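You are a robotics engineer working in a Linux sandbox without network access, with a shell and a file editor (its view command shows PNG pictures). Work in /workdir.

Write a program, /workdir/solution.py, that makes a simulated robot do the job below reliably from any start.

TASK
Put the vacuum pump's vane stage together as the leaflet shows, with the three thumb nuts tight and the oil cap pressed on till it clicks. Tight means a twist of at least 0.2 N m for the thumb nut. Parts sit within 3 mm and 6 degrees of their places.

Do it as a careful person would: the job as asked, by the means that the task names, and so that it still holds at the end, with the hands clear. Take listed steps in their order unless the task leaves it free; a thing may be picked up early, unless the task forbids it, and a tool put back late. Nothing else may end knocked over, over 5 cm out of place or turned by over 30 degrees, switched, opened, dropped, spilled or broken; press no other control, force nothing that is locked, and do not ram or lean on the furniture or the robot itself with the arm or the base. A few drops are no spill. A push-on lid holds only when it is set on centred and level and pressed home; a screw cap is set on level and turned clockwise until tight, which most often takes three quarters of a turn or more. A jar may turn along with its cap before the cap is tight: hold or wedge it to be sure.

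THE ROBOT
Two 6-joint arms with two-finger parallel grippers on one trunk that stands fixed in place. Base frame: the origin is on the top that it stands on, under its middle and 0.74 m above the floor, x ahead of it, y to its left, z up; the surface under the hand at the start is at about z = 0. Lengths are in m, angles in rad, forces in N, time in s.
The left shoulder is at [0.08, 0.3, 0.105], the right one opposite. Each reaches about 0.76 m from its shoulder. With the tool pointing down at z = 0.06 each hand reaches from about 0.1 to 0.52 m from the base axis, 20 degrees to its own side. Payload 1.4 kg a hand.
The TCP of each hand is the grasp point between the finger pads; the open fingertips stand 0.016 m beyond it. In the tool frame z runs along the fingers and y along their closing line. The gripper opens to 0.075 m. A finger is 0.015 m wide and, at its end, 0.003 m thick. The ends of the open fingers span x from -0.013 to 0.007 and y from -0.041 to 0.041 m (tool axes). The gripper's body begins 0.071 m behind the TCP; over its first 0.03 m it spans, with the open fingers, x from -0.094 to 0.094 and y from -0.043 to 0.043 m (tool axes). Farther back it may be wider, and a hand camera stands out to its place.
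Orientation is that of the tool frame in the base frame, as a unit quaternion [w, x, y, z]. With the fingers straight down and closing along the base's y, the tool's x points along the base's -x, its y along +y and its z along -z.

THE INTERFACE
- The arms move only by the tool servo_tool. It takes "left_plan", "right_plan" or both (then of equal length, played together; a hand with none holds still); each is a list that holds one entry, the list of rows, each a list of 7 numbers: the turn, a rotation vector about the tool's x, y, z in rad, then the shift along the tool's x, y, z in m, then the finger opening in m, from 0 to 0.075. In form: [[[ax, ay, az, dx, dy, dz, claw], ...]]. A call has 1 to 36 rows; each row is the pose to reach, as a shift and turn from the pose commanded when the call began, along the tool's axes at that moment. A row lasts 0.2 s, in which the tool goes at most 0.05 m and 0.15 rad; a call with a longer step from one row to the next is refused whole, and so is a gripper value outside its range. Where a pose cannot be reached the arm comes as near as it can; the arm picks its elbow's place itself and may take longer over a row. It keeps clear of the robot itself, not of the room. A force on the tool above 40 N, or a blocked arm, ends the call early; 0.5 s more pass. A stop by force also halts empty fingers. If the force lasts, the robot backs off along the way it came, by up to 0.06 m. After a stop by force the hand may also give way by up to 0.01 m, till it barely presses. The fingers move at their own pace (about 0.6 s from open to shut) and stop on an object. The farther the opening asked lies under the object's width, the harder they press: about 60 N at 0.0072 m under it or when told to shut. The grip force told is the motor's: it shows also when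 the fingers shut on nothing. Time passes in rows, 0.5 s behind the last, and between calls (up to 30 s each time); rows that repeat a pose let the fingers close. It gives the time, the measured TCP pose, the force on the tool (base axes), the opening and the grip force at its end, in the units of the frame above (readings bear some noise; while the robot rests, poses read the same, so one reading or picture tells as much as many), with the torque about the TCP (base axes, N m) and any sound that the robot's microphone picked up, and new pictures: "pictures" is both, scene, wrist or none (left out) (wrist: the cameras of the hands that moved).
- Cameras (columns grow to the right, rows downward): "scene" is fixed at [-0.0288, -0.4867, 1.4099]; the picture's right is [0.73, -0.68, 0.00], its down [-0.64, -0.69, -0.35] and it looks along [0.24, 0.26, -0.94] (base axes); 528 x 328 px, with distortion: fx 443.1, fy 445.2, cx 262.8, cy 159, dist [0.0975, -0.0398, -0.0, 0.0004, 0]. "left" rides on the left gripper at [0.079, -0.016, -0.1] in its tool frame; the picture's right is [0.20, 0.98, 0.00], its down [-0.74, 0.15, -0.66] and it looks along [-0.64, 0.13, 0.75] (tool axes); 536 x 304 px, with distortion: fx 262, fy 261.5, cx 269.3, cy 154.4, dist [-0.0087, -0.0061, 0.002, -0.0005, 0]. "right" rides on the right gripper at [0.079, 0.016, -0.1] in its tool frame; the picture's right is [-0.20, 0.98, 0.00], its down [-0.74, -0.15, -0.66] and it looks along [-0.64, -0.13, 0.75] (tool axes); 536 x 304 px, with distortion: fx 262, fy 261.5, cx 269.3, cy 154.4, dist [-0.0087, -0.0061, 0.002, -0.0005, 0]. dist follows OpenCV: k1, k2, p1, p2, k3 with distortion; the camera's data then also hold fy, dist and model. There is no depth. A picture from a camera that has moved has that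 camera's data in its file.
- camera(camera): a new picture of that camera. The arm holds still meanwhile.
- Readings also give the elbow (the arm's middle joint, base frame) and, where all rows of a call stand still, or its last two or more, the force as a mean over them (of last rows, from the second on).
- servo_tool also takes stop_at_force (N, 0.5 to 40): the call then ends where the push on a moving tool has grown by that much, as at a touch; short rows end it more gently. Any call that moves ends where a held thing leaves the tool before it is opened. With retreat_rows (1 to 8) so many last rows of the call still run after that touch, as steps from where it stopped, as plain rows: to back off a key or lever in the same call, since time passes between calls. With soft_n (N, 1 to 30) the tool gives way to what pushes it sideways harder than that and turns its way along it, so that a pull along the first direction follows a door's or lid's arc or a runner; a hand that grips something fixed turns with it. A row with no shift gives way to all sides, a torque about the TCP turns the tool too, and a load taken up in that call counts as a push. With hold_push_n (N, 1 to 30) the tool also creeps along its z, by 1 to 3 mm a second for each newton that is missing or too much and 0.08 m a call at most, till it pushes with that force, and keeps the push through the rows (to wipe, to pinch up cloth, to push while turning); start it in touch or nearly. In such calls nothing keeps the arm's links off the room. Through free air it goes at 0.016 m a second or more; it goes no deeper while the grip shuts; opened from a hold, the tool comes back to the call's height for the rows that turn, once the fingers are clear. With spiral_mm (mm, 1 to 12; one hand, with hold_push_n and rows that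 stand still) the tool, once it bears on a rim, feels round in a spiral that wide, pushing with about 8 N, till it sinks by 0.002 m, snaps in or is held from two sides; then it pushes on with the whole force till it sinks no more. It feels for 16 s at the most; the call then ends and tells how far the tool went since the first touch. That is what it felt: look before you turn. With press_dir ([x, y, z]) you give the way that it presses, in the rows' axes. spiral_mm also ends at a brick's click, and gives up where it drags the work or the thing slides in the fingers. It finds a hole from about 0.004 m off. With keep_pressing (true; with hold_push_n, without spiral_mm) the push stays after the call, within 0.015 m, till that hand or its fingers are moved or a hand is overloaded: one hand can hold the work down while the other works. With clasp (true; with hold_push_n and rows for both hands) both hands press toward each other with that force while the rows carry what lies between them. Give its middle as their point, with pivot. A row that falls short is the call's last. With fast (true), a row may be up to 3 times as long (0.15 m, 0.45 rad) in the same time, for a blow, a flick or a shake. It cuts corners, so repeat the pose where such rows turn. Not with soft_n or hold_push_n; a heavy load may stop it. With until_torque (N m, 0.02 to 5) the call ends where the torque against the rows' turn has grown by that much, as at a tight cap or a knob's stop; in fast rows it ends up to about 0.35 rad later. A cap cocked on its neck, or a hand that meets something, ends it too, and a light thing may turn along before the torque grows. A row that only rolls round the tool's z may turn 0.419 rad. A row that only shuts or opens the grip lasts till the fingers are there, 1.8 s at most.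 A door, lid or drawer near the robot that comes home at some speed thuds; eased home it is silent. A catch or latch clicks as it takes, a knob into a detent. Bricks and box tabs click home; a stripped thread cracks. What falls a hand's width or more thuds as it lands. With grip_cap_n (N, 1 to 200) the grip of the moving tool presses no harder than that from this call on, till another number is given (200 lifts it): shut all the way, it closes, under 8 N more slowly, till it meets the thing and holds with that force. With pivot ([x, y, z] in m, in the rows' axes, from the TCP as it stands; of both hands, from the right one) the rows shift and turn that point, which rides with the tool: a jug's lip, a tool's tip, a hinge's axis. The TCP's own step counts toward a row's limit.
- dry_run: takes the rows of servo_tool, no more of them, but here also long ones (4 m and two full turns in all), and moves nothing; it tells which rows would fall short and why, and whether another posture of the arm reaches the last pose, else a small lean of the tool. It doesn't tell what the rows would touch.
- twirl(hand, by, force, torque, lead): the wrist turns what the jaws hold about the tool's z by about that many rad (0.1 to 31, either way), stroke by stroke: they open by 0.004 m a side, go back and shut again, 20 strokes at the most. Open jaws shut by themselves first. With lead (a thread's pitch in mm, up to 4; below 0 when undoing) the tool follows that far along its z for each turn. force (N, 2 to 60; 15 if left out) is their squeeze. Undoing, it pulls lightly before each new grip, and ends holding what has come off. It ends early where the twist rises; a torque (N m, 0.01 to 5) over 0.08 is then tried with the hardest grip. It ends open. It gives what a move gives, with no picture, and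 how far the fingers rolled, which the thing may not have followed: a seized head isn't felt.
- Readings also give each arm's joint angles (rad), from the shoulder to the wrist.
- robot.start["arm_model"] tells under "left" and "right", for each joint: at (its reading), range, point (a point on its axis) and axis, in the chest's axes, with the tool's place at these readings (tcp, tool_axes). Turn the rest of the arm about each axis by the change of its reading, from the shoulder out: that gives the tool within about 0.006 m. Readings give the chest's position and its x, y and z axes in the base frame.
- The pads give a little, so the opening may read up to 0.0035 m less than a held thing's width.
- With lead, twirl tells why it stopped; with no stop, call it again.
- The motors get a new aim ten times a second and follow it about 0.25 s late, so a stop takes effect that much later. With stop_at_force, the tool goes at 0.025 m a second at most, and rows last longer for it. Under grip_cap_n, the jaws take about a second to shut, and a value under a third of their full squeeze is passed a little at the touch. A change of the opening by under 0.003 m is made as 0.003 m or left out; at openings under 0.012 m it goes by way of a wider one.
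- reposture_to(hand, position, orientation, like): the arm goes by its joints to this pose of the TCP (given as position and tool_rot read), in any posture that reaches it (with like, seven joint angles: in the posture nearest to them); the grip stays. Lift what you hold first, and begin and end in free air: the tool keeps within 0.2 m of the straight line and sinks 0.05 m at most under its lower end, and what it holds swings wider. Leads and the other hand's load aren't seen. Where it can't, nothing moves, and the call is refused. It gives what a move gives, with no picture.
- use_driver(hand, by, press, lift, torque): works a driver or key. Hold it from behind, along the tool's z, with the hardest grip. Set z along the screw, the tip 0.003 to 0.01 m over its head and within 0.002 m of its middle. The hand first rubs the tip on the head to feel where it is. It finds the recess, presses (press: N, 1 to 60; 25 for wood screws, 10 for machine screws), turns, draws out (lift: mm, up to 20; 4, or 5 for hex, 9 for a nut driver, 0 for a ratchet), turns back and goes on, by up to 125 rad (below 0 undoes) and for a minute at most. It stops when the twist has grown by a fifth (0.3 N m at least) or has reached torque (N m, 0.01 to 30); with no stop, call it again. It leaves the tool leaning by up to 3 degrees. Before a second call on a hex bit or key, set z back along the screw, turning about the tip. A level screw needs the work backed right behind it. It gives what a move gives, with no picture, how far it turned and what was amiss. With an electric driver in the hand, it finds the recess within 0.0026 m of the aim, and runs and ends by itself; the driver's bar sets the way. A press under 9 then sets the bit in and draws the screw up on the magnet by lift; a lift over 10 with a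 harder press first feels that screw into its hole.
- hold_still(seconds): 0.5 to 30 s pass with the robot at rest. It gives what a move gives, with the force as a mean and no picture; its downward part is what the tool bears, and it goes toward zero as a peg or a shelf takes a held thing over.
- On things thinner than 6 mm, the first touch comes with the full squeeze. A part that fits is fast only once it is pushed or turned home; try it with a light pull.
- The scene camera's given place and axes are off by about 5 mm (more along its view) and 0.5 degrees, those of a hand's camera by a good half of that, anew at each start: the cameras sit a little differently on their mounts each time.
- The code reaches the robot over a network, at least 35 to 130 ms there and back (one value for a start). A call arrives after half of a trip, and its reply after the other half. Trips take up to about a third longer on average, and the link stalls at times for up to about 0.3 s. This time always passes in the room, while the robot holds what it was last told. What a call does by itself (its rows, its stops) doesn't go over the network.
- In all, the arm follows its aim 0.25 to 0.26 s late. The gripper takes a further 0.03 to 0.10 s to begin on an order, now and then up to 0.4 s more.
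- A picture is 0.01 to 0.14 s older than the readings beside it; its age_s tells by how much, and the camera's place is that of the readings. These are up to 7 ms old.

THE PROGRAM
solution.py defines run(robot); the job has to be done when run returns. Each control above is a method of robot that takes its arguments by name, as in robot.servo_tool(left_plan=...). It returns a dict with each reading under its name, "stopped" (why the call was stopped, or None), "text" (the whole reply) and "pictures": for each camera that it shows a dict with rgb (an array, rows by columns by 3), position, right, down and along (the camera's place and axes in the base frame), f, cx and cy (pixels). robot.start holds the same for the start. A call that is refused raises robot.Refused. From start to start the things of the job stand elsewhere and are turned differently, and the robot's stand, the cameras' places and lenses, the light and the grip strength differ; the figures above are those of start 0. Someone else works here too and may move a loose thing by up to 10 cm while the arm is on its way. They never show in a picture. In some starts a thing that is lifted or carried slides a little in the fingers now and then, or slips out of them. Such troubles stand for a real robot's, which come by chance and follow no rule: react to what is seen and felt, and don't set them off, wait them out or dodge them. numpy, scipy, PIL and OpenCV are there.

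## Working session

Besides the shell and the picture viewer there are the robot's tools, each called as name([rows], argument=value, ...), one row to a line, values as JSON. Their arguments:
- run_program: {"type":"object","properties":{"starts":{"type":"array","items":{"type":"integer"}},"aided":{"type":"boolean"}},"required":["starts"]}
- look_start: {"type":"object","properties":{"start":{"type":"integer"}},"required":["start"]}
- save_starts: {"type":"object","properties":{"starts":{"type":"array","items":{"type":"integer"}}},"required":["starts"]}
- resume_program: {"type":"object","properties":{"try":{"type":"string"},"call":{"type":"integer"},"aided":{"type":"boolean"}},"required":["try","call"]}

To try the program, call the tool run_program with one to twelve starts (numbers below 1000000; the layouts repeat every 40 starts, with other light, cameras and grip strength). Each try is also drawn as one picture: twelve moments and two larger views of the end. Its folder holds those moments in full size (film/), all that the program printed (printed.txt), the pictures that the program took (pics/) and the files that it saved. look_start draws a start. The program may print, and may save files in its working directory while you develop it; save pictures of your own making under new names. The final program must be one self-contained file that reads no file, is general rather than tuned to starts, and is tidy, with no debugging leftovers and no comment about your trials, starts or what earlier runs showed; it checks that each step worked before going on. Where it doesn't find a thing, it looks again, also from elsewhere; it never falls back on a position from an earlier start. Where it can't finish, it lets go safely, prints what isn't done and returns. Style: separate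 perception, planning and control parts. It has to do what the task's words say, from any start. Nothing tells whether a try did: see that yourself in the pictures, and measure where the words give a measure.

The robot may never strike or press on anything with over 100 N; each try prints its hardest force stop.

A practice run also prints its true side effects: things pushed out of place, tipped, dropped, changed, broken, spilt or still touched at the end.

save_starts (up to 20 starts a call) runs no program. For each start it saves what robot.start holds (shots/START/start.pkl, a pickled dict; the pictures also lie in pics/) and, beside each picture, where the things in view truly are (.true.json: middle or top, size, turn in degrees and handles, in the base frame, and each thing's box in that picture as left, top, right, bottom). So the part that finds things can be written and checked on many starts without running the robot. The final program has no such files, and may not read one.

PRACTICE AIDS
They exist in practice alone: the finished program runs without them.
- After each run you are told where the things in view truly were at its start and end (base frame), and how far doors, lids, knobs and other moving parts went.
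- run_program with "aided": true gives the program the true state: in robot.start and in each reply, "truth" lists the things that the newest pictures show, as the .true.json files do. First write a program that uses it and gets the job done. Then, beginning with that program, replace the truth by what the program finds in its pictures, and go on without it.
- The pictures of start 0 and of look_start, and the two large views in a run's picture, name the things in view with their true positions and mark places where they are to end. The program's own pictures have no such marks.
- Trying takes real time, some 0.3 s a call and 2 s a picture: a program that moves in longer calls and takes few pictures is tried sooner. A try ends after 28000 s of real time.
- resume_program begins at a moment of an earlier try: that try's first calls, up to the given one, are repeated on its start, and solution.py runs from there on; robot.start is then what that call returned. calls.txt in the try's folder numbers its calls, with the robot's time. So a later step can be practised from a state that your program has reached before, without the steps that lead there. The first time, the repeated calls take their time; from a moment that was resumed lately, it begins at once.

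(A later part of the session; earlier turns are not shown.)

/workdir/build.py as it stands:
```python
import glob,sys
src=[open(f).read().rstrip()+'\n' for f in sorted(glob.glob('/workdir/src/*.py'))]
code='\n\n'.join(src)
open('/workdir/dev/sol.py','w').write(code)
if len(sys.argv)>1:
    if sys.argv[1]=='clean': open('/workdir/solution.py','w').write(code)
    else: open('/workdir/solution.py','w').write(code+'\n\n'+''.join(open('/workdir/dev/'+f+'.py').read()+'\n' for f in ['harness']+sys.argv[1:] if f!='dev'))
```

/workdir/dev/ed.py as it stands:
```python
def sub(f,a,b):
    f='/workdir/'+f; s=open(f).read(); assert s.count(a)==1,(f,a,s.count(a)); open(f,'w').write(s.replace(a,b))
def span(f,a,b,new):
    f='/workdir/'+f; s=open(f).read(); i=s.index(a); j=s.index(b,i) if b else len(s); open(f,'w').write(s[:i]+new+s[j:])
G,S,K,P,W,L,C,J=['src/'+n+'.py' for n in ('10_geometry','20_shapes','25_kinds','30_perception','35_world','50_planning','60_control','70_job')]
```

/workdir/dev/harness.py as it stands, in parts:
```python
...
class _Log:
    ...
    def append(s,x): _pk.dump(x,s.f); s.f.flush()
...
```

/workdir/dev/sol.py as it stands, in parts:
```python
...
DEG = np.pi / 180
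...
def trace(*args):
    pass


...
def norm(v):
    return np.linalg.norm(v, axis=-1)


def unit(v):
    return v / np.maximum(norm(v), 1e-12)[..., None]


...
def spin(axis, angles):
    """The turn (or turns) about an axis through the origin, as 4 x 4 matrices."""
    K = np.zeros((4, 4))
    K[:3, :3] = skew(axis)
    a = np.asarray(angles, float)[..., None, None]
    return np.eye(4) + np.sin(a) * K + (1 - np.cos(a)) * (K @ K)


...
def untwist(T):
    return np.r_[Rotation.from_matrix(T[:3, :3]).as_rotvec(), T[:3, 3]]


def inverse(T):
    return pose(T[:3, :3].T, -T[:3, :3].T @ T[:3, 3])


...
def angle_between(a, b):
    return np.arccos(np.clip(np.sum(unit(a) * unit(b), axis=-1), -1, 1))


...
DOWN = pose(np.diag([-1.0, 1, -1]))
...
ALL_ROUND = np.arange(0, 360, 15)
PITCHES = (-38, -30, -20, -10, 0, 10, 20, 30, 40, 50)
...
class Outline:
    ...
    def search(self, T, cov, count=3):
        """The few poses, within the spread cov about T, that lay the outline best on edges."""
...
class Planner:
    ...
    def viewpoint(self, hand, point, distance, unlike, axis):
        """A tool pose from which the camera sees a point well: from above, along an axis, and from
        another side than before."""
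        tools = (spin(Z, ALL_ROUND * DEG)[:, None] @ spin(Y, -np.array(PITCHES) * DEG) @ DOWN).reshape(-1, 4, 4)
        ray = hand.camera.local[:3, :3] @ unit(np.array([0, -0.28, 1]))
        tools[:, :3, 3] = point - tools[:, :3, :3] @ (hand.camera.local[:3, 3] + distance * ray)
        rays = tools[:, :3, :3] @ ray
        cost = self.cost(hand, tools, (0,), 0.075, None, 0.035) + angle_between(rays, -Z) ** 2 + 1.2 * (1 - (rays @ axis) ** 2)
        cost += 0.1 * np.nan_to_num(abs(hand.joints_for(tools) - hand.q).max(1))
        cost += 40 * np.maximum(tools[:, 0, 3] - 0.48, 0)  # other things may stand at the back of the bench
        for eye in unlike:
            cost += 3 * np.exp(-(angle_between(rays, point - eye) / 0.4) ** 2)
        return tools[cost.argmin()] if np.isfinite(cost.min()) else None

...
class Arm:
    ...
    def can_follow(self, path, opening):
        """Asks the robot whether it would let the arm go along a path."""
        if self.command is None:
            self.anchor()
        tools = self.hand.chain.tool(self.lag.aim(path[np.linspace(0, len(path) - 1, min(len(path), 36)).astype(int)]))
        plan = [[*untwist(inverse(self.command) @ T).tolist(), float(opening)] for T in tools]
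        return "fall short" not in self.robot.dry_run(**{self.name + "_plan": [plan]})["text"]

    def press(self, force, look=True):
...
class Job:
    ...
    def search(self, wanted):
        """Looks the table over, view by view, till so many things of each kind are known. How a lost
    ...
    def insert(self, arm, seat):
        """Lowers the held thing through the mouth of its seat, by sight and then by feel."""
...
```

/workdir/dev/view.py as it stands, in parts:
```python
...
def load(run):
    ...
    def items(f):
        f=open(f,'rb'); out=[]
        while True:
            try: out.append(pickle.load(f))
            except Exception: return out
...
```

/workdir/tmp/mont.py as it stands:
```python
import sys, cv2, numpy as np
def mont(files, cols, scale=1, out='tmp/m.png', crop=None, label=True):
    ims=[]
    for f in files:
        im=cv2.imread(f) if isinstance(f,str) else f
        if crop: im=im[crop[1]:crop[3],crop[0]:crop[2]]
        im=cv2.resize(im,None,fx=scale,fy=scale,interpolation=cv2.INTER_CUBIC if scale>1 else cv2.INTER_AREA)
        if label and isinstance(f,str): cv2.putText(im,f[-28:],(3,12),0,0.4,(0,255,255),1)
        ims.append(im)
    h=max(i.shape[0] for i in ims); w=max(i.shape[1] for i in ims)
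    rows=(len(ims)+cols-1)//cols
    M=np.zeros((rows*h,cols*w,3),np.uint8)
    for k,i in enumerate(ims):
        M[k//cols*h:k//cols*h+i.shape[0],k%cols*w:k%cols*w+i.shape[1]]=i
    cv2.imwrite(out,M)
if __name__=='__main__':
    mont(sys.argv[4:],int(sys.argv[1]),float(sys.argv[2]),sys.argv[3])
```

run_program(starts=[2,18,37,36,7,3,9,14,20,27], aided=true)

```text
start 2: the program ran to its end; ended at 422 s after 166 calls; force stops 0; side effects: none; picture: runs/035_start2/film.png
truly, at the start (base frame, m): dowel pin middle [0.38, 0.332, 0.021], turned -90.0 degrees; dowel pin middle [0.38, 0.288, 0.021], turned -90.0 degrees; slotted rotor middle [0.174, 0.453, 0.014], turned -105.0 degrees; stator ring middle [0.207, 0.23, 0.014], turned 164.0 degrees; vane middle [0.23, -0.183, 0.018], turned 0.0 degrees; vane middle [0.23, -0.221, 0.018], turned 0.0 degrees; vane middle [0.23, -0.259, 0.018], turned 0.0 degrees; vane middle [0.23, -0.297, 0.018], turned 0.0 degrees; end cover middle [0.31, -0.408, 0.016], turned 86.0 degrees; thumb nut middle [0.077, -0.081, 0.011], turned -102.0 degrees; thumb nut middle [0.183, -0.004, 0.011], turned 142.0 degrees; thumb nut middle [0.283, -0.17, 0.011], turned -129.0 degrees; oil cap middle [0.43, -0.085, 0.008], turned 7.0 degrees; leaflet middle [0.59, -0.14, 0.133], turned -88.0 degrees; oil can middle [0.66, 0.5, 0.093], turned -75.0 degrees; parts bin middle [0.62, -0.58, 0.063], turned -92.0 degrees
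truly, at the end (base frame, m): dowel pin middle [0.324, 0.041, 0.057], turned 166.0 degrees; dowel pin middle [0.324, -0.04, 0.057], turned 40.0 degrees; slotted rotor middle [0.297, 0.0, 0.066], turned -90.0 degrees; stator ring middle [0.207, 0.23, 0.014], turned 164.0 degrees; vane middle [0.23, -0.183, 0.018], turned 0.0 degrees; vane middle [0.23, -0.221, 0.018], turned 0.0 degrees; vane middle [0.23, -0.259, 0.018], turned 0.0 degrees; vane middle [0.23, -0.297, 0.018], turned 0.0 degrees; end cover middle [0.31, -0.408, 0.016], turned 86.0 degrees; thumb nut middle [0.077, -0.081, 0.011], turned -102.0 degrees; thumb nut middle [0.183, -0.004, 0.011], turned 142.0 degrees; thumb nut middle [0.283, -0.17, 0.011], turned -129.0 degrees; oil cap middle [0.43, -0.085, 0.008], turned 7.0 degrees
dowel pin: it slipped out of the fingers
dowel pin: no grip on it is left to try
dowel pin: it slipped out of the fingers
dowel pin: it does not go home
rotor: it slipped out of the fingers
rotor: it slipped out of the fingers
Not done: 1 x stator ring, 4 x vane, 1 x end cover, 3 x thumb nut, 1 x oil cap.

start 18: the program ran to its end; ended at 342 s after 140 calls; force stops 0; side effects: none; picture: runs/035_start18/film.png
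truly, at the start (base frame, m): dowel pin middle [0.38, 0.632, 0.021], turned -90.0 degrees; dowel pin middle [0.38, 0.588, 0.021], turned -90.0 degrees; slotted rotor middle [0.181, 0.615, 0.014], turned 12.0 degrees; stator ring middle [0.346, 0.479, 0.014], turned 1.0 degrees; end cover middle [0.329, -0.069, 0.016], turned -74.0 degrees; thumb nut middle [0.073, 0.155, 0.011], turned -8.0 degrees; thumb nut middle [0.17, 0.39, 0.011], turned 137.0 degrees; thumb nut middle [0.06, 0.072, 0.011], turned -27.0 degrees; oil cap middle [0.466, 0.517, 0.008], turned -159.0 degrees; parts bin middle [0.62, -0.28, 0.063], turned -92.0 degrees; leaflet middle [0.602, 0.061, 0.133], turned -86.0 degrees
truly, at the end (base frame, m): dowel pin middle [0.323, 0.341, 0.057], turned -122.0 degrees; dowel pin middle [0.324, 0.26, 0.057], turned 137.0 degrees; slotted rotor middle [0.297, 0.3, 0.066], turned 0.0 degrees; stator ring middle [0.346, 0.479, 0.014], turned 1.0 degrees; end cover middle [0.329, -0.069, 0.016], turned -74.0 degrees; thumb nut middle [0.073, 0.155, 0.011], turned -8.0 degrees; thumb nut middle [0.17, 0.39, 0.011], turned 137.0 degrees; thumb nut middle [0.06, 0.072, 0.011], turned -27.0 degrees; oil cap middle [0.466, 0.517, 0.008], turned -159.0 degrees
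dowel pin: it slipped out of the fingers
dowel pin: it slipped out of the fingers
rotor: it slipped out of the fingers
Not done: 1 x stator ring, 4 x vane, 1 x end cover, 3 x thumb nut, 1 x oil cap.

start 37: the program ran to its end; ended at 347 s after 147 calls; force stops 0; side effects: none; picture: runs/035_start37/film.png
truly, at the start (base frame, m): dowel pin middle [0.38, 0.332, 0.021], turned -90.0 degrees; dowel pin middle [0.38, 0.288, 0.021], turned -90.0 degrees; slotted rotor middle [0.223, 0.32, 0.014], turned 93.0 degrees; stator ring middle [0.209, 0.182, 0.014], turned 74.0 degrees; end cover middle [0.321, -0.265, 0.016], turned -155.0 degrees; thumb nut middle [0.366, -0.146, 0.011], turned 159.0 degrees; thumb nut middle [0.443, -0.247, 0.011], turned -148.0 degrees; thumb nut middle [0.134, -0.196, 0.011], turned 64.0 degrees; oil cap middle [0.39, -0.088, 0.008], turned -163.0 degrees; leaflet middle [0.618, -0.247, 0.133], turned -97.0 degrees; oil can middle [0.66, 0.5, 0.093], turned -75.0 degrees; parts bin middle [0.62, -0.58, 0.063], turned -92.0 degrees
truly, at the end (base frame, m): dowel pin middle [0.324, -0.04, 0.057], turned -28.0 degrees; dowel pin middle [0.323, 0.041, 0.057], turned -179.0 degrees; slotted rotor middle [0.297, 0.0, 0.066], turned -90.0 degrees; stator ring middle [0.209, 0.182, 0.014], turned 74.0 degrees; vane middle [0.23, -0.183, 0.018], turned 0.0 degrees; end cover middle [0.321, -0.265, 0.016], turned -155.0 degrees; thumb nut middle [0.366, -0.146, 0.011], turned 159.0 degrees; thumb nut middle [0.443, -0.247, 0.011], turned -148.0 degrees; thumb nut middle [0.134, -0.196, 0.011], turned 64.0 degrees; oil cap middle [0.39, -0.088, 0.008], turned -163.0 degrees
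dowel pin: it slipped out of the fingers
dowel pin: no grip on it is left to try
dowel pin: it is not where it seemed to be
dowel pin: it slipped out of the fingers
rotor: it slipped out of the fingers
Not done: 1 x stator ring, 4 x vane, 1 x end cover, 3 x thumb nut, 1 x oil cap.

start 36: the program ran to its end; ended at 469 s after 183 calls; force stops 0; side effects: none; picture: runs/035_start36/film.png
truly, at the start (base frame, m): dowel pin middle [0.38, 0.282, 0.021], turned -90.0 degrees; dowel pin middle [0.38, 0.238, 0.021], turned -90.0 degrees; slotted rotor middle [0.41, 0.173, 0.014], turned 42.0 degrees; stator ring middle [0.167, 0.129, 0.014], turned -105.0 degrees; end cover middle [0.426, -0.38, 0.016], turned 175.0 degrees; thumb nut middle [0.461, 0.097, 0.011], turned 19.0 degrees; thumb nut middle [0.434, -0.056, 0.011], turned 123.0 degrees; thumb nut middle [0.326, -0.208, 0.011], turned 25.0 degrees; oil cap middle [0.275, 0.125, 0.008], turned 109.0 degrees; leaflet middle [0.608, -0.322, 0.133], turned -89.0 degrees; oil can middle [0.66, 0.45, 0.093], turned -75.0 degrees; parts bin middle [0.62, -0.63, 0.063], turned -92.0 degrees
truly, at the end (base frame, m): slotted rotor middle [0.297, -0.05, 0.066], turned -180.0 degrees; stator ring middle [0.167, 0.129, 0.014], turned -105.0 degrees; end cover middle [0.426, -0.38, 0.016], turned 175.0 degrees; thumb nut middle [0.461, 0.097, 0.011], turned 19.0 degrees; thumb nut middle [0.434, -0.056, 0.011], turned 123.0 degrees; thumb nut middle [0.326, -0.208, 0.011], turned 25.0 degrees; oil cap middle [0.275, 0.125, 0.008], turned 109.0 degrees; leaflet middle [0.608, -0.322, 0.133], turned -89.0 degrees
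dowel pin: it slipped out of the fingers
dowel pin: it is not where it seemed to be
dowel pin: no grip on it is left to try
dowel pin: it slipped out of the fingers
rotor: it slipped out of the fingers
rotor: it is not where it seemed to be
Not done: 1 x stator ring, 4 x vane, 1 x end cover, 3 x thumb nut, 1 x oil cap.

start 7: the program ran to its end; ended at 758 s after 283 calls; force stops 0; side effects: none; picture: runs/035_start7/film.png
truly, at the start (base frame, m): dowel pin middle [0.38, 0.182, 0.021], turned -90.0 degrees; dowel pin middle [0.38, 0.138, 0.021], turned -90.0 degrees; slotted rotor middle [0.189, 0.078, 0.014], turned -80.0 degrees; stator ring middle [0.598, -0.001, 0.014], turned 173.0 degrees; end cover middle [0.345, -0.562, 0.016], turned 143.0 degrees; thumb nut middle [0.179, -0.254, 0.011], turned -148.0 degrees; thumb nut middle [0.407, 0.001, 0.011], turned -141.0 degrees; oil cap middle [0.273, 0.016, 0.008], turned -86.0 degrees; leaflet middle [0.639, -0.397, 0.133], turned -96.0 degrees; oil can middle [0.66, 0.35, 0.093], turned -75.0 degrees
truly, at the end (base frame, m): slotted rotor middle [0.189, 0.078, 0.014], turned -80.0 degrees; stator ring middle [0.598, -0.001, 0.014], turned 173.0 degrees; end cover middle [0.345, -0.562, 0.016], turned 143.0 degrees; thumb nut middle [0.32, -0.338, 0.011], turned -162.0 degrees; thumb nut middle [0.179, -0.254, 0.011], turned -148.0 degrees; thumb nut middle [0.407, 0.001, 0.011], turned -141.0 degrees; oil cap middle [0.273, 0.016, 0.008], turned -86.0 degrees
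dowel pin: it slipped out of the fingers
dowel pin: it slipped out of the fingers
dowel pin: the fingers missed it
dowel pin: the fingers missed it
dowel pin: no grip on it is left to try
dowel pin: there is no way to grip it
dowel pin: the fingers missed it
dowel pin: there is no way to grip it
dowel pin: the fingers missed it
dowel pin: there is no way to grip it
dowel pin: no grip on it is left to try
dowel pin: there is no way to grip it
dowel pin: the fingers missed it
^^^^^^^^^^^^^^^^^^^^^^^^
  File "solution.py", line 1837, in persist
    raise Impasse(f"{name}: giving up")
<run_path>.Impasse: dowel pin: giving up

Not done: 1 x dowel pin, 1 x rotor, 1 x stator ring, 4 x vane, 1 x end cover, 3 x thumb nut, 1 x oil cap.

start 3: the program ran to its end; ended at 507 s after 202 calls; force stops 0; side effects: none; picture: runs/035_start3/film.png
truly, at the start (base frame, m): dowel pin middle [0.38, 0.232, 0.021], turned -90.0 degrees; dowel pin middle [0.38, 0.188, 0.021], turned -90.0 degrees; slotted rotor middle [0.478, 0.175, 0.014], turned 81.0 degrees; stator ring middle [0.172, 0.109, 0.014], turned -57.0 degrees; end cover middle [0.408, -0.412, 0.016], turned 167.0 degrees; thumb nut middle [0.143, -0.024, 0.011], turned -1.0 degrees; thumb nut middle [0.403, 0.02, 0.011], turned -49.0 degrees; thumb nut middle [0.29, 0.046, 0.011], turned -160.0 degrees; oil cap middle [0.335, 0.159, 0.008], turned -97.0 degrees; leaflet middle [0.633, -0.278, 0.133], turned -92.0 degrees; oil can middle [0.66, 0.4, 0.093], turned -75.0 degrees
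truly, at the end (base frame, m): dowel pin middle [0.323, -0.059, 0.057], turned -1.0 degrees; dowel pin middle [0.323, -0.14, 0.058], turned 168.0 degrees; slotted rotor middle [0.297, -0.1, 0.066], turned 91.0 degrees; stator ring middle [0.172, 0.109, 0.014], turned -57.0 degrees; vane middle [0.23, -0.283, 0.018], turned 0.0 degrees; vane middle [0.23, -0.321, 0.018], turned 0.0 degrees; vane middle [0.23, -0.359, 0.018], turned 0.0 degrees; vane middle [0.23, -0.397, 0.018], turned 0.0 degrees; end cover middle [0.408, -0.412, 0.016], turned 167.0 degrees; thumb nut middle [0.143, -0.024, 0.011], turned -1.0 degrees; thumb nut middle [0.403, 0.02, 0.011], turned -49.0 degrees; thumb nut middle [0.29, 0.046, 0.011], turned -160.0 degrees; oil cap middle [0.335, 0.159, 0.008], turned -97.0 degrees
dowel pin: it slipped out of the fingers
dowel pin: the fingers do not get to it
dowel pin: it is not where it seemed to be
dowel pin: no grip on it is left to try
dowel pin: it slipped out of the fingers
dowel pin: no grip on it is left to try
dowel pin: no grip on it is left to try
rotor: it slipped out of the fingers
Not done: 1 x stator ring, 4 x vane, 1 x end cover, 3 x thumb nut, 1 x oil cap.

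start 9: the program ran to its end; ended at 1033 s after 340 calls; force stops 0; side effects: none; picture: runs/035_start9/film.png
truly, at the start (base frame, m): dowel pin middle [0.38, 0.282, 0.021], turned -90.0 degrees; dowel pin middle [0.38, 0.238, 0.021], turned -90.0 degrees; slotted rotor middle [0.573, 0.072, 0.014], turned -8.0 degrees; stator ring middle [0.462, 0.038, 0.014], turned 61.0 degrees; vane middle [0.23, -0.233, 0.018], turned 0.0 degrees; vane middle [0.23, -0.271, 0.018], turned 0.0 degrees; vane middle [0.23, -0.309, 0.018], turned 0.0 degrees; vane middle [0.23, -0.347, 0.018], turned 0.0 degrees; end cover middle [0.121, -0.105, 0.016], turned -12.0 degrees; thumb nut middle [0.148, 0.077, 0.011], turned -178.0 degrees; thumb nut middle [0.284, -0.281, 0.011], turned 161.0 degrees; thumb nut middle [0.425, -0.217, 0.011], turned -27.0 degrees; oil cap middle [0.416, -0.123, 0.008], turned 152.0 degrees; leaflet middle [0.56, -0.275, 0.133], turned -91.0 degrees; oil can middle [0.66, 0.45, 0.093], turned -75.0 degrees; parts bin middle [0.62, -0.63, 0.063], turned -92.0 degrees
truly, at the end (base frame, m): dowel pin middle [0.323, -0.009, 0.057], turned 180.0 degrees; dowel pin middle [0.323, -0.091, 0.057], turned -41.0 degrees; slotted rotor middle [0.596, -0.06, 0.016], turned 128.0 degrees; stator ring middle [0.461, 0.038, 0.014], turned 61.0 degrees; vane middle [0.23, -0.233, 0.018], turned 0.0 degrees; vane middle [0.23, -0.271, 0.018], turned 0.0 degrees; vane middle [0.23, -0.309, 0.018], turned 0.0 degrees; vane middle [0.23, -0.347, 0.018], turned 0.0 degrees; end cover middle [0.121, -0.105, 0.016], turned -12.0 degrees; thumb nut middle [0.148, 0.077, 0.011], turned -178.0 degrees; thumb nut middle [0.284, -0.281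, 0.011], turned 161.0 degrees; thumb nut middle [0.425, -0.217, 0.011], turned -27.0 degrees; oil cap middle [0.416, -0.123, 0.008], turned 152.0 degrees; leaflet middle [0.56, -0.275, 0.133], turned -91.0 degrees
dowel pin: it slipped out of the fingers
dowel pin: no grip on it is left to try
dowel pin: it slipped out of the fingers
rotor: it slipped out of the fingers
rotor: there is no way to grip it
rotor: there is no way to grip it
rotor: there is no way to grip it
rotor: it is not where it seemed to be
ile "solution.py", line 1949, in search
    raise Impasse("found no " + ", no ".join(kind.name for kind in kinds))
<run_path>.Impasse: found no rotor

Not done: 1 x rotor, 1 x stator ring, 4 x vane, 1 x end cover, 3 x thumb nut, 1 x oil cap.

start 14: the program ran to its end; ended at 411 s after 162 calls; force stops 0; side effects: none; picture: runs/035_start14/film.png
truly, at the start (base frame, m): dowel pin middle [0.38, 0.232, 0.021], turned -90.0 degrees; dowel pin middle [0.38, 0.188, 0.021], turned -90.0 degrees; slotted rotor middle [0.147, 0.158, 0.014], turned -163.0 degrees; stator ring middle [0.529, 0.067, 0.014], turned 117.0 degrees; vane middle [0.23, -0.283, 0.018], turned 0.0 degrees; vane middle [0.23, -0.321, 0.018], turned 0.0 degrees; end cover middle [0.415, -0.513, 0.016], turned -80.0 degrees; thumb nut middle [0.388, 0.044, 0.011], turned 45.0 degrees; thumb nut middle [0.408, -0.107, 0.011], turned 59.0 degrees; thumb nut middle [0.429, -0.18, 0.011], turned 179.0 degrees; oil cap middle [0.284, 0.021, 0.008], turned 123.0 degrees; leaflet middle [0.611, -0.371, 0.133], turned -90.0 degrees; oil can middle [0.66, 0.4, 0.093], turned -75.0 degrees
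truly, at the end (base frame, m): slotted rotor middle [0.297, -0.1, 0.066], turned -90.0 degrees; stator ring middle [0.529, 0.067, 0.014], turned 117.0 degrees; vane middle [0.23, -0.283, 0.018], turned 0.0 degrees; vane middle [0.23, -0.321, 0.018], turned 0.0 degrees; vane middle [0.23, -0.359, 0.018], turned 0.0 degrees; vane middle [0.23, -0.397, 0.018], turned 0.0 degrees; end cover middle [0.415, -0.513, 0.016], turned -80.0 degrees; thumb nut middle [0.388, 0.044, 0.011], turned 45.0 degrees; thumb nut middle [0.408, -0.107, 0.011], turned 59.0 degrees; thumb nut middle [0.429, -0.18, 0.011], turned 179.0 degrees; oil cap middle [0.284, 0.021, 0.008], turned 123.0 degrees; leaflet middle [0.611, -0.371, 0.133], turned -90.0 degrees
dowel pin: it slipped out of the fingers
dowel pin: it slipped out of the fingers
rotor: it slipped out of the fingers
Not done: 1 x stator ring, 4 x vane, 1 x end cover, 3 x thumb nut, 1 x oil cap.

start 20: the program ran to its end; ended at 338 s after 136 calls; force stops 0; side effects: none; picture: runs/035_start20/film.png
truly, at the start (base frame, m): dowel pin middle [0.38, 0.432, 0.021], turned -90.0 degrees; dowel pin middle [0.38, 0.388, 0.021], turned -90.0 degrees; slotted rotor middle [0.412, 0.516, 0.014], turned -1.0 degrees; stator ring middle [0.149, 0.072, 0.014], turned 169.0 degrees; end cover middle [0.342, -0.16, 0.016], turned -4.0 degrees; thumb nut middle [0.141, -0.177, 0.011], turned -18.0 degrees; thumb nut middle [0.194, -0.019, 0.011], turned -92.0 degrees; thumb nut middle [0.324, -0.035, 0.011], turned 150.0 degrees; oil cap middle [0.308, 0.489, 0.008], turned 104.0 degrees; leaflet middle [0.585, -0.164, 0.133], turned -82.0 degrees; parts bin middle [0.62, -0.48, 0.063], turned -92.0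 degrees; oil can middle [0.66, 0.6, 0.093], turned -75.0 degrees
truly, at the end (base frame, m): dowel pin middle [0.323, 0.141, 0.057], turned 45.0 degrees; dowel pin middle [0.323, 0.06, 0.059], turned 6.0 degrees; slotted rotor middle [0.297, 0.1, 0.066], turned 179.0 degrees; stator ring middle [0.149, 0.072, 0.014], turned 169.0 degrees; vane middle [0.23, -0.083, 0.018], turned 0.0 degrees; vane middle [0.23, -0.121, 0.018], turned 0.0 degrees; vane middle [0.23, -0.159, 0.018], turned 0.0 degrees; vane middle [0.23, -0.197, 0.018], turned 0.0 degrees; end cover middle [0.342, -0.16, 0.016], turned -4.0 degrees; thumb nut middle [0.141, -0.177, 0.011], turned -18.0 degrees; thumb nut middle [0.194, -0.019, 0.011], turned -92.0 degrees; thumb nut middle [0.324, -0.035, 0.011], turned 150.0 degrees
dowel pin: it slipped out of the fingers
dowel pin: it slipped out of the fingers
rotor: it slipped out of the fingers
Not done: 1 x stator ring, 4 x vane, 1 x end cover, 3 x thumb nut, 1 x oil cap.

start 27: the program ran to its end; ended at 365 s after 141 calls; force stops 0; side effects: none; picture: runs/035_start27/film.png
truly, at the start (base frame, m): dowel pin middle [0.38, 0.282, 0.021], turned -90.0 degrees; dowel pin middle [0.38, 0.238, 0.021], turned -90.0 degrees; slotted rotor middle [0.225, 0.122, 0.014], turned 2.0 degrees; stator ring middle [0.256, 0.365, 0.014], turned -132.0 degrees; vane middle [0.23, -0.233, 0.018], turned 0.0 degrees; vane middle [0.23, -0.271, 0.018], turned 0.0 degrees; vane middle [0.23, -0.309, 0.018], turned 0.0 degrees; vane middle [0.23, -0.347, 0.018], turned 0.0 degrees; end cover middle [0.353, -0.426, 0.016], turned -129.0 degrees; thumb nut middle [0.133, 0.025, 0.011], turned -90.0 degrees; thumb nut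 middle [0.353, -0.187, 0.011], turned -138.0 degrees; thumb nut middle [0.547, -0.01, 0.011], turned -34.0 degrees; oil cap middle [0.152, 0.238, 0.008], turned -85.0 degrees; leaflet middle [0.593, -0.31, 0.133], turned -77.0 degrees; oil can middle [0.66, 0.45, 0.093], turned -75.0 degrees; parts bin middle [0.62, -0.63, 0.063], turned -92.0 degrees
truly, at the end (base frame, m): dowel pin middle [0.323, -0.091, 0.057], turned -72.0 degrees; dowel pin middle [0.323, -0.009, 0.057], turned -62.0 degrees; slotted rotor middle [0.297, -0.05, 0.066], turned 90.0 degrees; stator ring middle [0.256, 0.365, 0.014], turned -132.0 degrees; vane middle [0.23, -0.233, 0.018], turned 0.0 degrees; vane middle [0.23, -0.271, 0.018], turned 0.0 degrees; vane middle [0.23, -0.309, 0.018], turned 0.0 degrees; vane middle [0.23, -0.347, 0.018], turned 0.0 degrees; end cover middle [0.353, -0.426, 0.016], turned -129.0 degrees; thumb nut middle [0.353, -0.187, 0.011], turned -138.0 degrees; thumb nut middle [0.547, -0.01, 0.011], turned -34.0 degrees; leaflet middle [0.593, -0.31, 0.133], turned -77.0 degrees
dowel pin: it slipped out of the fingers
dowel pin: it slipped out of the fingers
rotor: it slipped out of the fingers
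Not done: 1 x stator ring, 4 x vane, 1 x end cover, 3 x thumb nut, 1 x oil cap.
```

```bash
cd /workdir; dev/tr 35:20 | grep -E "grip dowel|pressed|left (True|False|None)|tamped|DONE" | cut -c1-120 | head -12; echo; dev/tr 35:7 | grep -E "DROP|TRUTH|found dowel|TROUBLE|grip dowel|\] gap|dry" | cut -c1-150 | head -48
```

```text
[26] grip dowel pin left yaw 90 pitch 10 10 8 aside 0.0 open 24 room 8 0.03
[39] grip dowel pin left yaw 105 pitch 9 10 8 aside 0.0 open 24 room 9 0.03
[54] pressed [-0.1  0.  -0. ] [-0.4 -0.3 -0.5]
[56] left True [-0.1  0.1 -0. ] [-0.2  0.1  0.3]
[56] DONE dowel pin
[59] grip dowel pin left yaw -72 pitch 10 0 34 aside 0.0 open 44 room 4 0.03
[75] grip dowel pin right yaw 38 pitch 45 -45 8 aside 0.0 open 24 room 26 0.03
[95] pressed [ 0.9  1.  -0. ] [-1.1  1.7  0.9]
[97] left True [-1.7 -0.9  0. ] [-0.5  1.2  1.8]
[97] DONE dowel pin
[134] left True [ 0.2 -0.1 -0.6] [-0.1  0.2 -0.3]
[134] DONE rotor

[30]   dry every row is in reach
[30] grip dowel pin left yaw -122 pitch 20 20 8 aside 0.0 open 24 room 9 0.03
[37] gap 6.7 8.0
[38] FORCED DROP dowel pin 6 [380.99  52.74 106.21]
[40] TRUTH [([0.429, 0.068, 0.004], 90, 132.0)]
[40] TROUBLE it slipped out of the fingers
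[45] found dowel pin 0.93 90 [437.1  64.    3.9] [-0.83 -0.55 -0.  ] -56
[49]   dry left hand would fall short: row 32, 33, 34, 35, 36 (row 32: joint 6 at its end (1 is at the shoulder); short by 0.003 m and 2.409 
[50]   dry left hand would fall short: row 33, 34, 35, 36 (row 33: joint 6 at its end (1 is at the shoulder); short by 0.002 m and 2.496 rad;
[51]   dry every row is in reach
[51] grip dowel pin left yaw -91 pitch 20 20 8 aside 0.0 open 24 room 9 0.03
[55] gap 6.5 8.0
[70]   dry every row is in reach
[70] grip dowel pin right yaw 33 pitch 45 -45 8 aside 0.0 open 15 room 3 0.03
[78] gap 6.7 8.0
[79] FORCED DROP dowel pin 6 [386.83 -83.02 152.36]
[81] TRUTH []
[81] TROUBLE it slipped out of the fingers
[84] found dowel pin 1.15 92 [383.3 -90.4   3.7] [-0.7  -0.71  0.01] -45
[86] found dowel pin 0.81 62 [387.4 120.5  10.4] [-0.97 -0.19  0.12] -78
[92] found dowel pin 1.07 86 [383.5 -90.1   2.6] [-0.71 -0.7  -0.03] -46
[100] found dowel pin 0.85 68 [  61.2 -279.     3.9] [-0.74 -0.67  0.  ] -48
[103] found dowel pin 0.79 64 [ 250.  -221.2   16.9] [-0.01 -1.    0.01] 0
[107] found dowel pin 1.04 58 [382.9 -91.    3.9] [-0.69 -0.72 -0.  ] -44
[109] found dowel pin 1.21 94 [381.3 -91.1   2.9] [-0.71 -0.7   0.04] -45
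[113] found dowel pin 1.21 72 [382.1 -89.5   3.1] [-0.68 -0.73 -0.  ] -43
[115] found dowel pin 0.76 44 [ 535.8 -449.5   16.2] [0.05 0.03 1.  ] 0
[117] found dowel pin 0.79 92 [ 534.3 -489.2    2.9] [-0.06 -1.   -0.07] -4
[125] found dowel pin 1.02 56 [382.3 -90.    3.3] [-0.67 -0.74 -0.01] -42
[127] found dowel pin 1.21 94 [381.5 -91.    3. ] [-0.7  -0.71  0.03] -45
[131] found dowel pin 1.21 70 [382.1 -89.3   3.3] [-0.7  -0.72  0.03] -44
[133] found dowel pin 0.78 38 [209.1  77.   31.4] [-1.   -0.04 -0.04] -88
[145] found dowel pin 0.99 72 [ 528.1 -687.9    3.9] [-0.68  0.74  0.  ] -137
[157] found dowel pin 0.9 32 [ 324.7 -509.7   24.5] [-0.02 -0.01  1.  ] 0
[159] found dowel pin 1.01 66 [  53.4 -296.6    3.9] [-0.76  0.65  0.  ] -130
[162] found dowel pin 0.79 50 [ 574.4 -715.2    3.9] [-0.98  0.18  0.  ] -101
[175] found dowel pin 0.88 32 [ 313.3 -588.5   24.5] [0.01 0.01 1.  ] 0
[182] found dowel pin 0.77 56 [ 388.  -552.3   16. ] [0.04 0.03 1.  ] 0
[186] found dowel pin 0.77 108 [ 530.3 -517.9    5. ] [-0.11 -0.99 -0.02] -7
[191]   dry every row is in reach
[191] grip dowel pin right yaw -7 pitch 40 0 34 aside 0.0 open 38 room 2 0.03
[200] gap 0.0 34.0
[200] TROUBLE the fingers missed it
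[205]   dry every row is in reach
[205] grip dowel pin right yaw -7 pitch 50 0 34 aside 0.0 open 38 room 0 0.03
[211] gap 0.0 34.0
[211] TROUBLE the fingers missed it
[216]   dry every row is in reach
```

```bash
cd /workdir; COLS=330 dev/tr 35:7 45 51 v | grep -E "dry|dowel" | cut -c1-330; dev/tr 35:7 84 131 v | grep -E "dowel|phantom" | cut -c1-110 | head -30; python dev/view.py 35:7 84 88 92 94 109 111 -s 1.1; sed -n '/^def lying_pins/,/^def [a-z]*_/p' src/30_perception.py
```

```text
[45] found dowel pin 0.93 90 [437.1  64.    3.9] [-0.83 -0.55 -0.  ] -56
[47]      see dowel pin sup 0.56 len  118 chi   0.1 [ 0.  -0.9 -0.   0.4 -0.1  0. ]
[49]   dry left hand would fall short: row 32, 33, 34, 35, 36 (row 32: joint 6 at its end (1 is at the shoulder); short by 0.003 m and 2.409 
[50]   dry left hand would fall short: row 33, 34, 35, 36 (row 33: joint 6 at its end (1 is at the shoulder); short by 0.002 m and 2.496 rad;
[51]   dry every row is in reach
[51] grip dowel pin left yaw -91 pitch 20 20 8 aside 0.0 open 24 room 9 0.03
[84]      see dowel pin sup 0.63 len   70 chi   0.8 [ 0.1  0.2 -0.   0.1  0.  -0.3]
[84] found dowel pin 1.15 92 [383.3 -90.4   3.7] [-0.7  -0.71  0.01] -45
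[84] phantom
[86]      see dowel pin sup 0.75 len   98 chi   1.9 [ 0.2  0.2  0.  -0.2  0.4  0.4]
[86] found dowel pin 0.81 62 [387.4 120.5  10.4] [-0.97 -0.19  0.12] -78
[88] phantom
[90]      see dowel pin sup 0.80 len   98 chi   0.0 [ 0.1 -0.   0.  -0.   0.   0. ]
[92]      see dowel pin sup 0.62 len   66 chi   0.7 [ 0.1  0.  -0.   0.1 -0.1 -0.2]
[92] found dowel pin 1.07 86 [383.5 -90.1   2.6] [-0.71 -0.7  -0.03] -46
[92] phantom
[100] found dowel pin 0.85 68 [  61.2 -279.     3.9] [-0.74 -0.67  0.  ] -48
[100] phantom
[103] found dowel pin 0.79 64 [ 250.  -221.2   16.9] [-0.01 -1.    0.01] 0
[105] phantom
[107] found dowel pin 1.04 58 [382.9 -91.    3.9] [-0.69 -0.72 -0.  ] -44
[109]      see dowel pin sup 0.76 len   80 chi   0.3 [ 0.1 -0.   0.  -0.   0.1 -0. ]
[109] found dowel pin 1.21 94 [381.3 -91.1   2.9] [-0.71 -0.7   0.04] -45
[109] phantom
[111]      see dowel pin sup 0.58 len   96 chi   0.7 [ 0.1 -0.1  0.  -0.1 -0.   0.1]
[113]      see dowel pin sup 0.71 len   92 chi   1.4 [ 0.1 -0.1 -0.  -0.1 -0.2 -0.1]
[113] found dowel pin 1.21 72 [382.1 -89.5   3.1] [-0.68 -0.73 -0.  ] -43
[113] phantom
[115] found dowel pin 0.76 44 [ 535.8 -449.5   16.2] [0.05 0.03 1.  ] 0
[117] found dowel pin 0.79 92 [ 534.3 -489.2    2.9] [-0.06 -1.   -0.07] -4
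[119] phantom
[125] found dowel pin 1.02 56 [382.3 -90.    3.3] [-0.67 -0.74 -0.01] -42
[127]      see dowel pin sup 0.70 len   80 chi   0.2 [ 0.1  0.  -0.  -0.   0.1 -0. ]
[127] found dowel pin 1.21 94 [381.5 -91.    3. ] [-0.7  -0.71  0.03] -45
[127] phantom
[129]      see dowel pin sup 0.69 len   92 chi   0.3 [ 0.1 -0.1  0.  -0.  -0.1  0. ]
def lying_pins(picture, camera):
    """The poses of pins that lie on the table. Their sides mirror it, but a bright streak runs along each."""
    found = []
    for border in cv2.findContours(picture.mask(glinting), cv2.RETR_LIST, cv2.CHAIN_APPROX_NONE)[0]:
        rays = np.c_[(border[:, 0] - picture.centre) / picture.focal, np.ones(len(border))] @ camera[:3, :3].T
        points = camera[:3, 3] + rays * (0.006 - camera[2, 3]) / np.minimum(rays[:, 2:], -0.1)
        (x, y), (a, b), degrees = cv2.minAreaRect(np.float32(points[:, :2]))
        if 0.029 < max(a, b) < 0.039 and min(a, b) < 0.0095 and picture.shows(border).all():
            found.append(shift(x, y, 0) @ spin(Z, -((90 * (a > b) - degrees) % 180) * DEG) @ PIN.rests[1])
    return found
```

View /workdir/tmp/a.png

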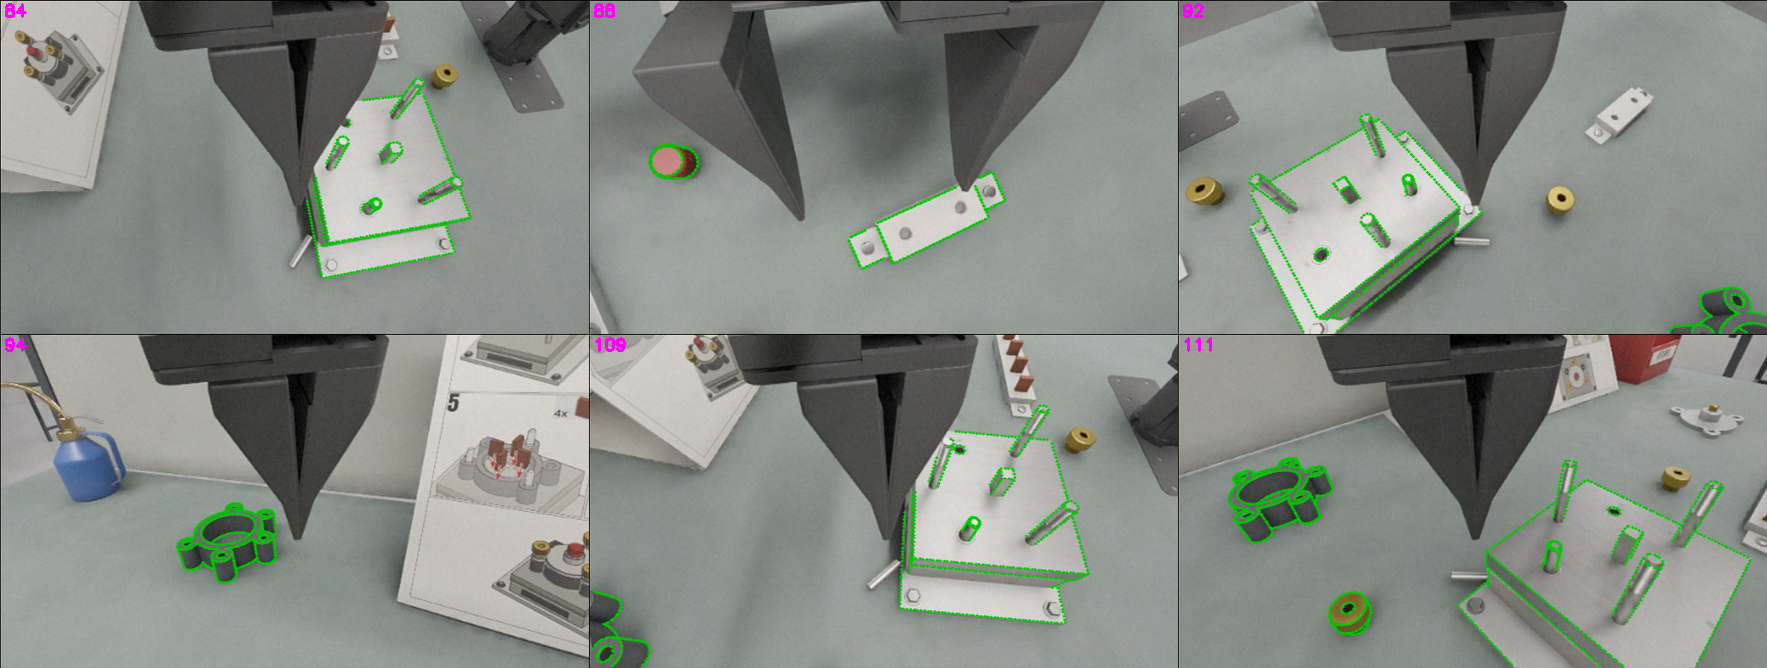

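```bash
cd /workdir; cat > tmp/e.py <<'E'
import sys; sys.path.insert(0,'/workdir/dev')
from ed import *
sub(L,"""        another side than before.\"\"\"
        tools = (spin(Z, ALL_ROUND * DEG)[:, None] @ spin(Y, -np.array(PITCHES) * DEG) @ DOWN).reshape(-1, 4, 4)
        ray = hand.camera.local[:3, :3] @ unit(np.array([0, -0.28, 1]))
        tools[:, :3, 3] = point - tools[:, :3, :3] @ (hand.camera.local[:3, 3] + distance * ray)
        rays = tools[:, :3, :3] @ ray
        cost = self.cost(hand, tools, (0,), 0.075, None, 0.035) + angle_between(rays, -Z) ** 2 + 1.2 * (1 - (rays @ axis) ** 2)
""","""        another side than before. Where there is no room, it stays a little farther off.\"\"\"
        yaw, pitch, farther = np.array(list(itertools.product(ALL_ROUND, PITCHES, (0, 0.025, 0.05)))).T
        tools = spin(Z, yaw * DEG) @ spin(Y, -pitch * DEG) @ DOWN
        rays = tools[:, :3, :3] @ hand.camera.local[:3, :3] @ unit(np.array([0, -0.28, 1]))
        tools[:, :3, 3] = point - tools[:, :3, :3] @ hand.camera.local[:3, 3] - (distance + farther[:, None]) * rays
        cost = self.cost(hand, tools, (0,), 0.075, None, 0.035) + 80 * farther
        cost += angle_between(rays, -Z) ** 2 + 1.2 * (1 - (rays @ axis) ** 2)
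""")
sub(C,"""        plan = [[*untwist(inverse(self.command) @ T).tolist(), float(opening)] for T in tools]
        return "fall short" not in self.robot.dry_run(**{self.name + "_plan": [plan]})["text"]
""","""        plan = np.array([[*untwist(inverse(self.command) @ T), opening] for T in tools])
        for last, turn in itertools.pairwise(plan[:, :3]):
            if norm(turn - last) > np.pi:  # past half a turn, keep going the same way round
                turn *= 1 - 2 * np.pi / norm(turn)
        with contextlib.suppress(self.robot.Refused):
            return "fall short" not in self.robot.dry_run(**{self.name + "_plan": [plan.tolist()]})["text"]
        return False
""")
E
python tmp/e.py; python build.py; python -V; grep -h "dry" runs/03[1-5]_start*/trace.txt | sed -E 's/^\[[0-9]+\] +//; s/row [0-9, ]+//g; s/[0-9]+\.[0-9]+/N/g' | cut -c1-110 | sort | uniq -c | sort -rn | head -12; for s in 2 37 36 3 9; do dev/tr 35:$s | grep -B3 "no grip on it" | grep -v "servo_tool" | cut -c1-170; done | head -50
```

```text
Python 3.13.15
    409 dry every row is in reach
     37 dry left hand would fall short: (: joint 6 at its end (1 is at the shoulder); short by N m and N rad; another 
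      7 dry right hand would fall short: (: joint 4 at its end (1 is at the shoulder); short by N m and N rad; another
      7 dry left hand would fall short: (: joint 6 at its end (1 is at the shoulder); short by N m and 2.
      6 dry right hand would fall short: (: the arm would meet the robot's body; short by N m and N rad; no clear post
      6 dry left hand would fall short: (: joint 6 at its end (1 is at the shoulder); short by N m an
      5 dry left hand would fall short: (: joint 6 at its end (1 is at the shoulder); short by N m and N rad;
      4 dry left hand would fall short: (: joint 6 at its end (1 is at the shoulder); short by N 
      3 dry right hand would fall short: (: joint 6 at its end (1 is at the shoulder); short by N m and N rad; another
      2 dry right hand would fall short: (: the arm would meet the robot's body; short by N m and N rad; another postu
      2 dry left hand would fall short: (: joint 6 at its end (1 is at the shoulder); short by N m and N rad; 
      2 dry left hand would fall short: (: joint 6 at its end (1 is at the shoulder); short by N m and N 
[69] DONE dowel pin
[69] CHECKPOINT
[70]   dry left hand would fall short: row 27, 28, 29, 30, 31, 32, 33, 34, 35, 36 (row 27: joint 6 at its end (1 is at the shoulder); short b
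[70] TROUBLE no grip on it is left to try
[68] DONE dowel pin
[68] CHECKPOINT
[69]   dry left hand would fall short: row 27, 28, 29, 30, 31, 32, 33, 34, 35, 36 (row 27: joint 6 at its end (1 is at the shoulder); short b
[69] TROUBLE no grip on it is left to try
[56] found dowel pin 1.11 108 [422.3 232.3   4.4] [-0.85  0.52  0.01] -121
[60]   dry every row is in reach
[60] grip dowel pin left yaw -34 pitch 50 -40 8 aside 0.0 open 12 room -1 0.03
[63] TROUBLE no grip on it is left to try
[81] found dowel pin 0.98 106 [421.7 145.7   3.9] [-0.98  0.19  0.  ] -101
[86]   dry every row is in reach
[86] grip dowel pin left yaw -11 pitch 45 -45 8 aside 0.0 open 24 room 6 0.03
[89] TROUBLE no grip on it is left to try
--
[105] found dowel pin 1.03 98 [422.2 145.1   3.9] [-0.98  0.19 -0.  ] -101
[111]   dry every row is in reach
[111] grip dowel pin right yaw -10 pitch 50 -40 8 aside 0.0 open 24 room 5 0.03
[114] TROUBLE no grip on it is left to try
[122]   dry every row is in reach
[122] grip dowel pin left yaw -11 pitch 45 -45 8 aside 0.0 open 24 room 6 0.03
[125] TROUBLE no grip on it is left to try
[53] CHECKPOINT
[56]   dry every row is in reach
[56] grip dowel pin left yaw -29 pitch 50 -40 8 aside 0.0 open 24 room 14 0.03
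[59] TROUBLE no grip on it is left to try
```

```bash
cd /workdir; cat > tmp/lz.py <<'E'
import glob,re,sys,collections,numpy as np
D=collections.defaultdict(list); TP=collections.defaultdict(list)
for f in sorted(glob.glob('/workdir/runs/02[6-9]_start*/trace.txt')+glob.glob('/workdir/runs/03*_start*/trace.txt')):
    last=None; t=None
    for l in open(f):
        m=re.match(r'\[\d+\] left (\w+) \[.*\] \[(.*)\]',l)
        if m: last=(m[1],float(m[2].split()[2]))
        m=re.match(r'\[\d+\] tamped (.*)',l)
        if m: t=float(m[1])
        m=re.match(r'\[\d+\] DONE (.*)',l)
        if m and last:
            if last[0]=='True': D[m[1]].append(last[1])
            if t is not None: TP[m[1]].append((last[1],round(t,1)))
            last=t=None
for k,v in D.items(): print(k,len(v),np.percentile(v,[0,5,50,95,99,100]).round(1),TP[k][:12])
E
python tmp/lz.py
```

```text
dowel pin 111 [-0.7 -0.5  0.1  2.8  4.4  5. ] [(-0.3, 6.7), (2.7, 2.6), (3.9, 2.1), (5.0, 2.3), (4.3, -0.6), (2.9, 2.0), (2.3, 2.4), (4.4, 1.5), (2.8, 1.5)]
rotor 50 [-0.7 -0.5 -0.1  0.1  0.2  0.2] []
stator ring 35 [-0.6 -0.5  0.3  0.9  0.9  0.9] []
vane 56 [-0.4  0.3  2.4  6.   7.3  8.3] [(2.6, 1.2), (5.6, 1.3), (2.9, 0.8), (8.3, 1.6)]
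end cover 33 [-1.4 -0.5 -0.1  0.4  0.5  0.5] []
thumb nut 91 [ 5.5  6.4  7.   9.4 10.7 12.3] []
oil cap 27 [-1.4 -1.2 -0.7 -0.3 -0.2 -0.2] [(-0.5, 0.1)]
```

```bash
cd /workdir; cat > tmp/lz.py <<'E'
import glob,re,sys,collections,numpy as np
sys.path.insert(0,'/workdir/dev')
from view import load
for f in sorted(glob.glob('/workdir/runs/02[6-9]_start*/trace.txt')+glob.glob('/workdir/runs/03*_start*/trace.txt')):
    ev=[]; hi=0; L=None
    for l in open(f):
        m=re.match(r'\[(\d+)\] grip dowel pin (\w+) yaw \S+ pitch \S+ (\S+)',l)
        if m: ev.append(f'g{m[3]}')
        m=re.match(r'\[(\d+)\] (left \w+|pressed|spiral) \[.*\] \[(.*)\]',l)
        if m:
            z=float(m[3].split()[2]); ev.append(f'{m[2][:2]}{z}')
            if m[2][0]=='l': hi=max(hi,z)
        m=re.match(r'\[(\d+)\] tamped (.*)',l)
        if m: ev.append(f'T{float(m[2]):.1f}')
        m=re.match(r'\[(\d+)\] DONE (.*)',l)
        if m:
            if m[2]!='dowel pin': break
            if hi>0.9:
                r,s=re.search(r'(\d+)_start(\d+)',f).groups(); L=L or load(f'{r}:{s}')[0]; n=int(m[1])
                zs=[(round(t['centre'][1]*1e3),round(t['centre'][2]*1e3,1)) for x in L[n:n+1] for t in x[2].get('truth',[]) if t['name']=='dowel pin' and t['centre'][2]>.04]
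                print(r,s,n,' '.join(ev[-6:]),zs)
            ev=[]; hi=0
E
python tmp/lz.py
```

```text
031 24 37 g20 sp7.0 pr2.3 le1.6 [(-59, 57.0)]
032 35 255 le4.5 T6.7 g10 sp2.2 pr-0.1 le-0.3 [(41, 57.0), (-41, 57.0)]
032 36 214 g20 g20 g-45 sp6.6 pr1.4 le1.8 [(-90, 57.0), (-9, 57.0)]
032 38 95 g0 g-45 sp3.1 pr1.8 le2.7 T2.6 [(-59, 57.0), (-140, 57.0)]
033 12 155 g0 g50 sp4.6 pr3.6 le3.9 T2.1 [(260, 57.0)]
033 18 114 g10 g10 sp4.6 pr1.1 le1.0 [(260, 57.0), (341, 57.0)]
033 26 110 g0 g0 g-45 sp7.9 pr1.0 le1.2 [(-40, 57.0), (41, 57.0)]
033 31 139 g-45 g-45 sp5.3 pr4.3 le5.0 T2.3 [(-40, 57.0), (41, 57.0)]
033 36 136 g50 g60 sp7.9 pr4.7 le4.3 T-0.6 [(-90, 57.0), (-9, 57.0)]
033 7 160 g-45 g-45 g60 sp5.6 pr0.1 le1.1 [(-109, 57.0), (-190, 57.0)]
035 14 125 g0 g-45 sp3.4 pr2.0 le2.9 T2.0 [(-59, 57.0), (-140, 57.0)]
035 18 109 g10 g-40 sp7.3 pr2.0 le2.3 T2.4 [(260, 57.0)]
035 2 124 g60 sp6.3 pr4.4 le4.4 T3.6 T1.5 [(41, 57.0), (-40, 57.0)]
035 20 97 g0 g-45 sp4.0 pr0.9 le1.8 [(141, 57.0), (60, 59.0)]
035 3 167 g-45 g0 g-45 sp5.1 pr0.6 le1.0 [(-59, 57.0), (-140, 58.0)]
035 37 118 g60 g60 sp4.8 pr2.1 le2.8 T1.5 [(-40, 57.0), (41, 57.0)]
```

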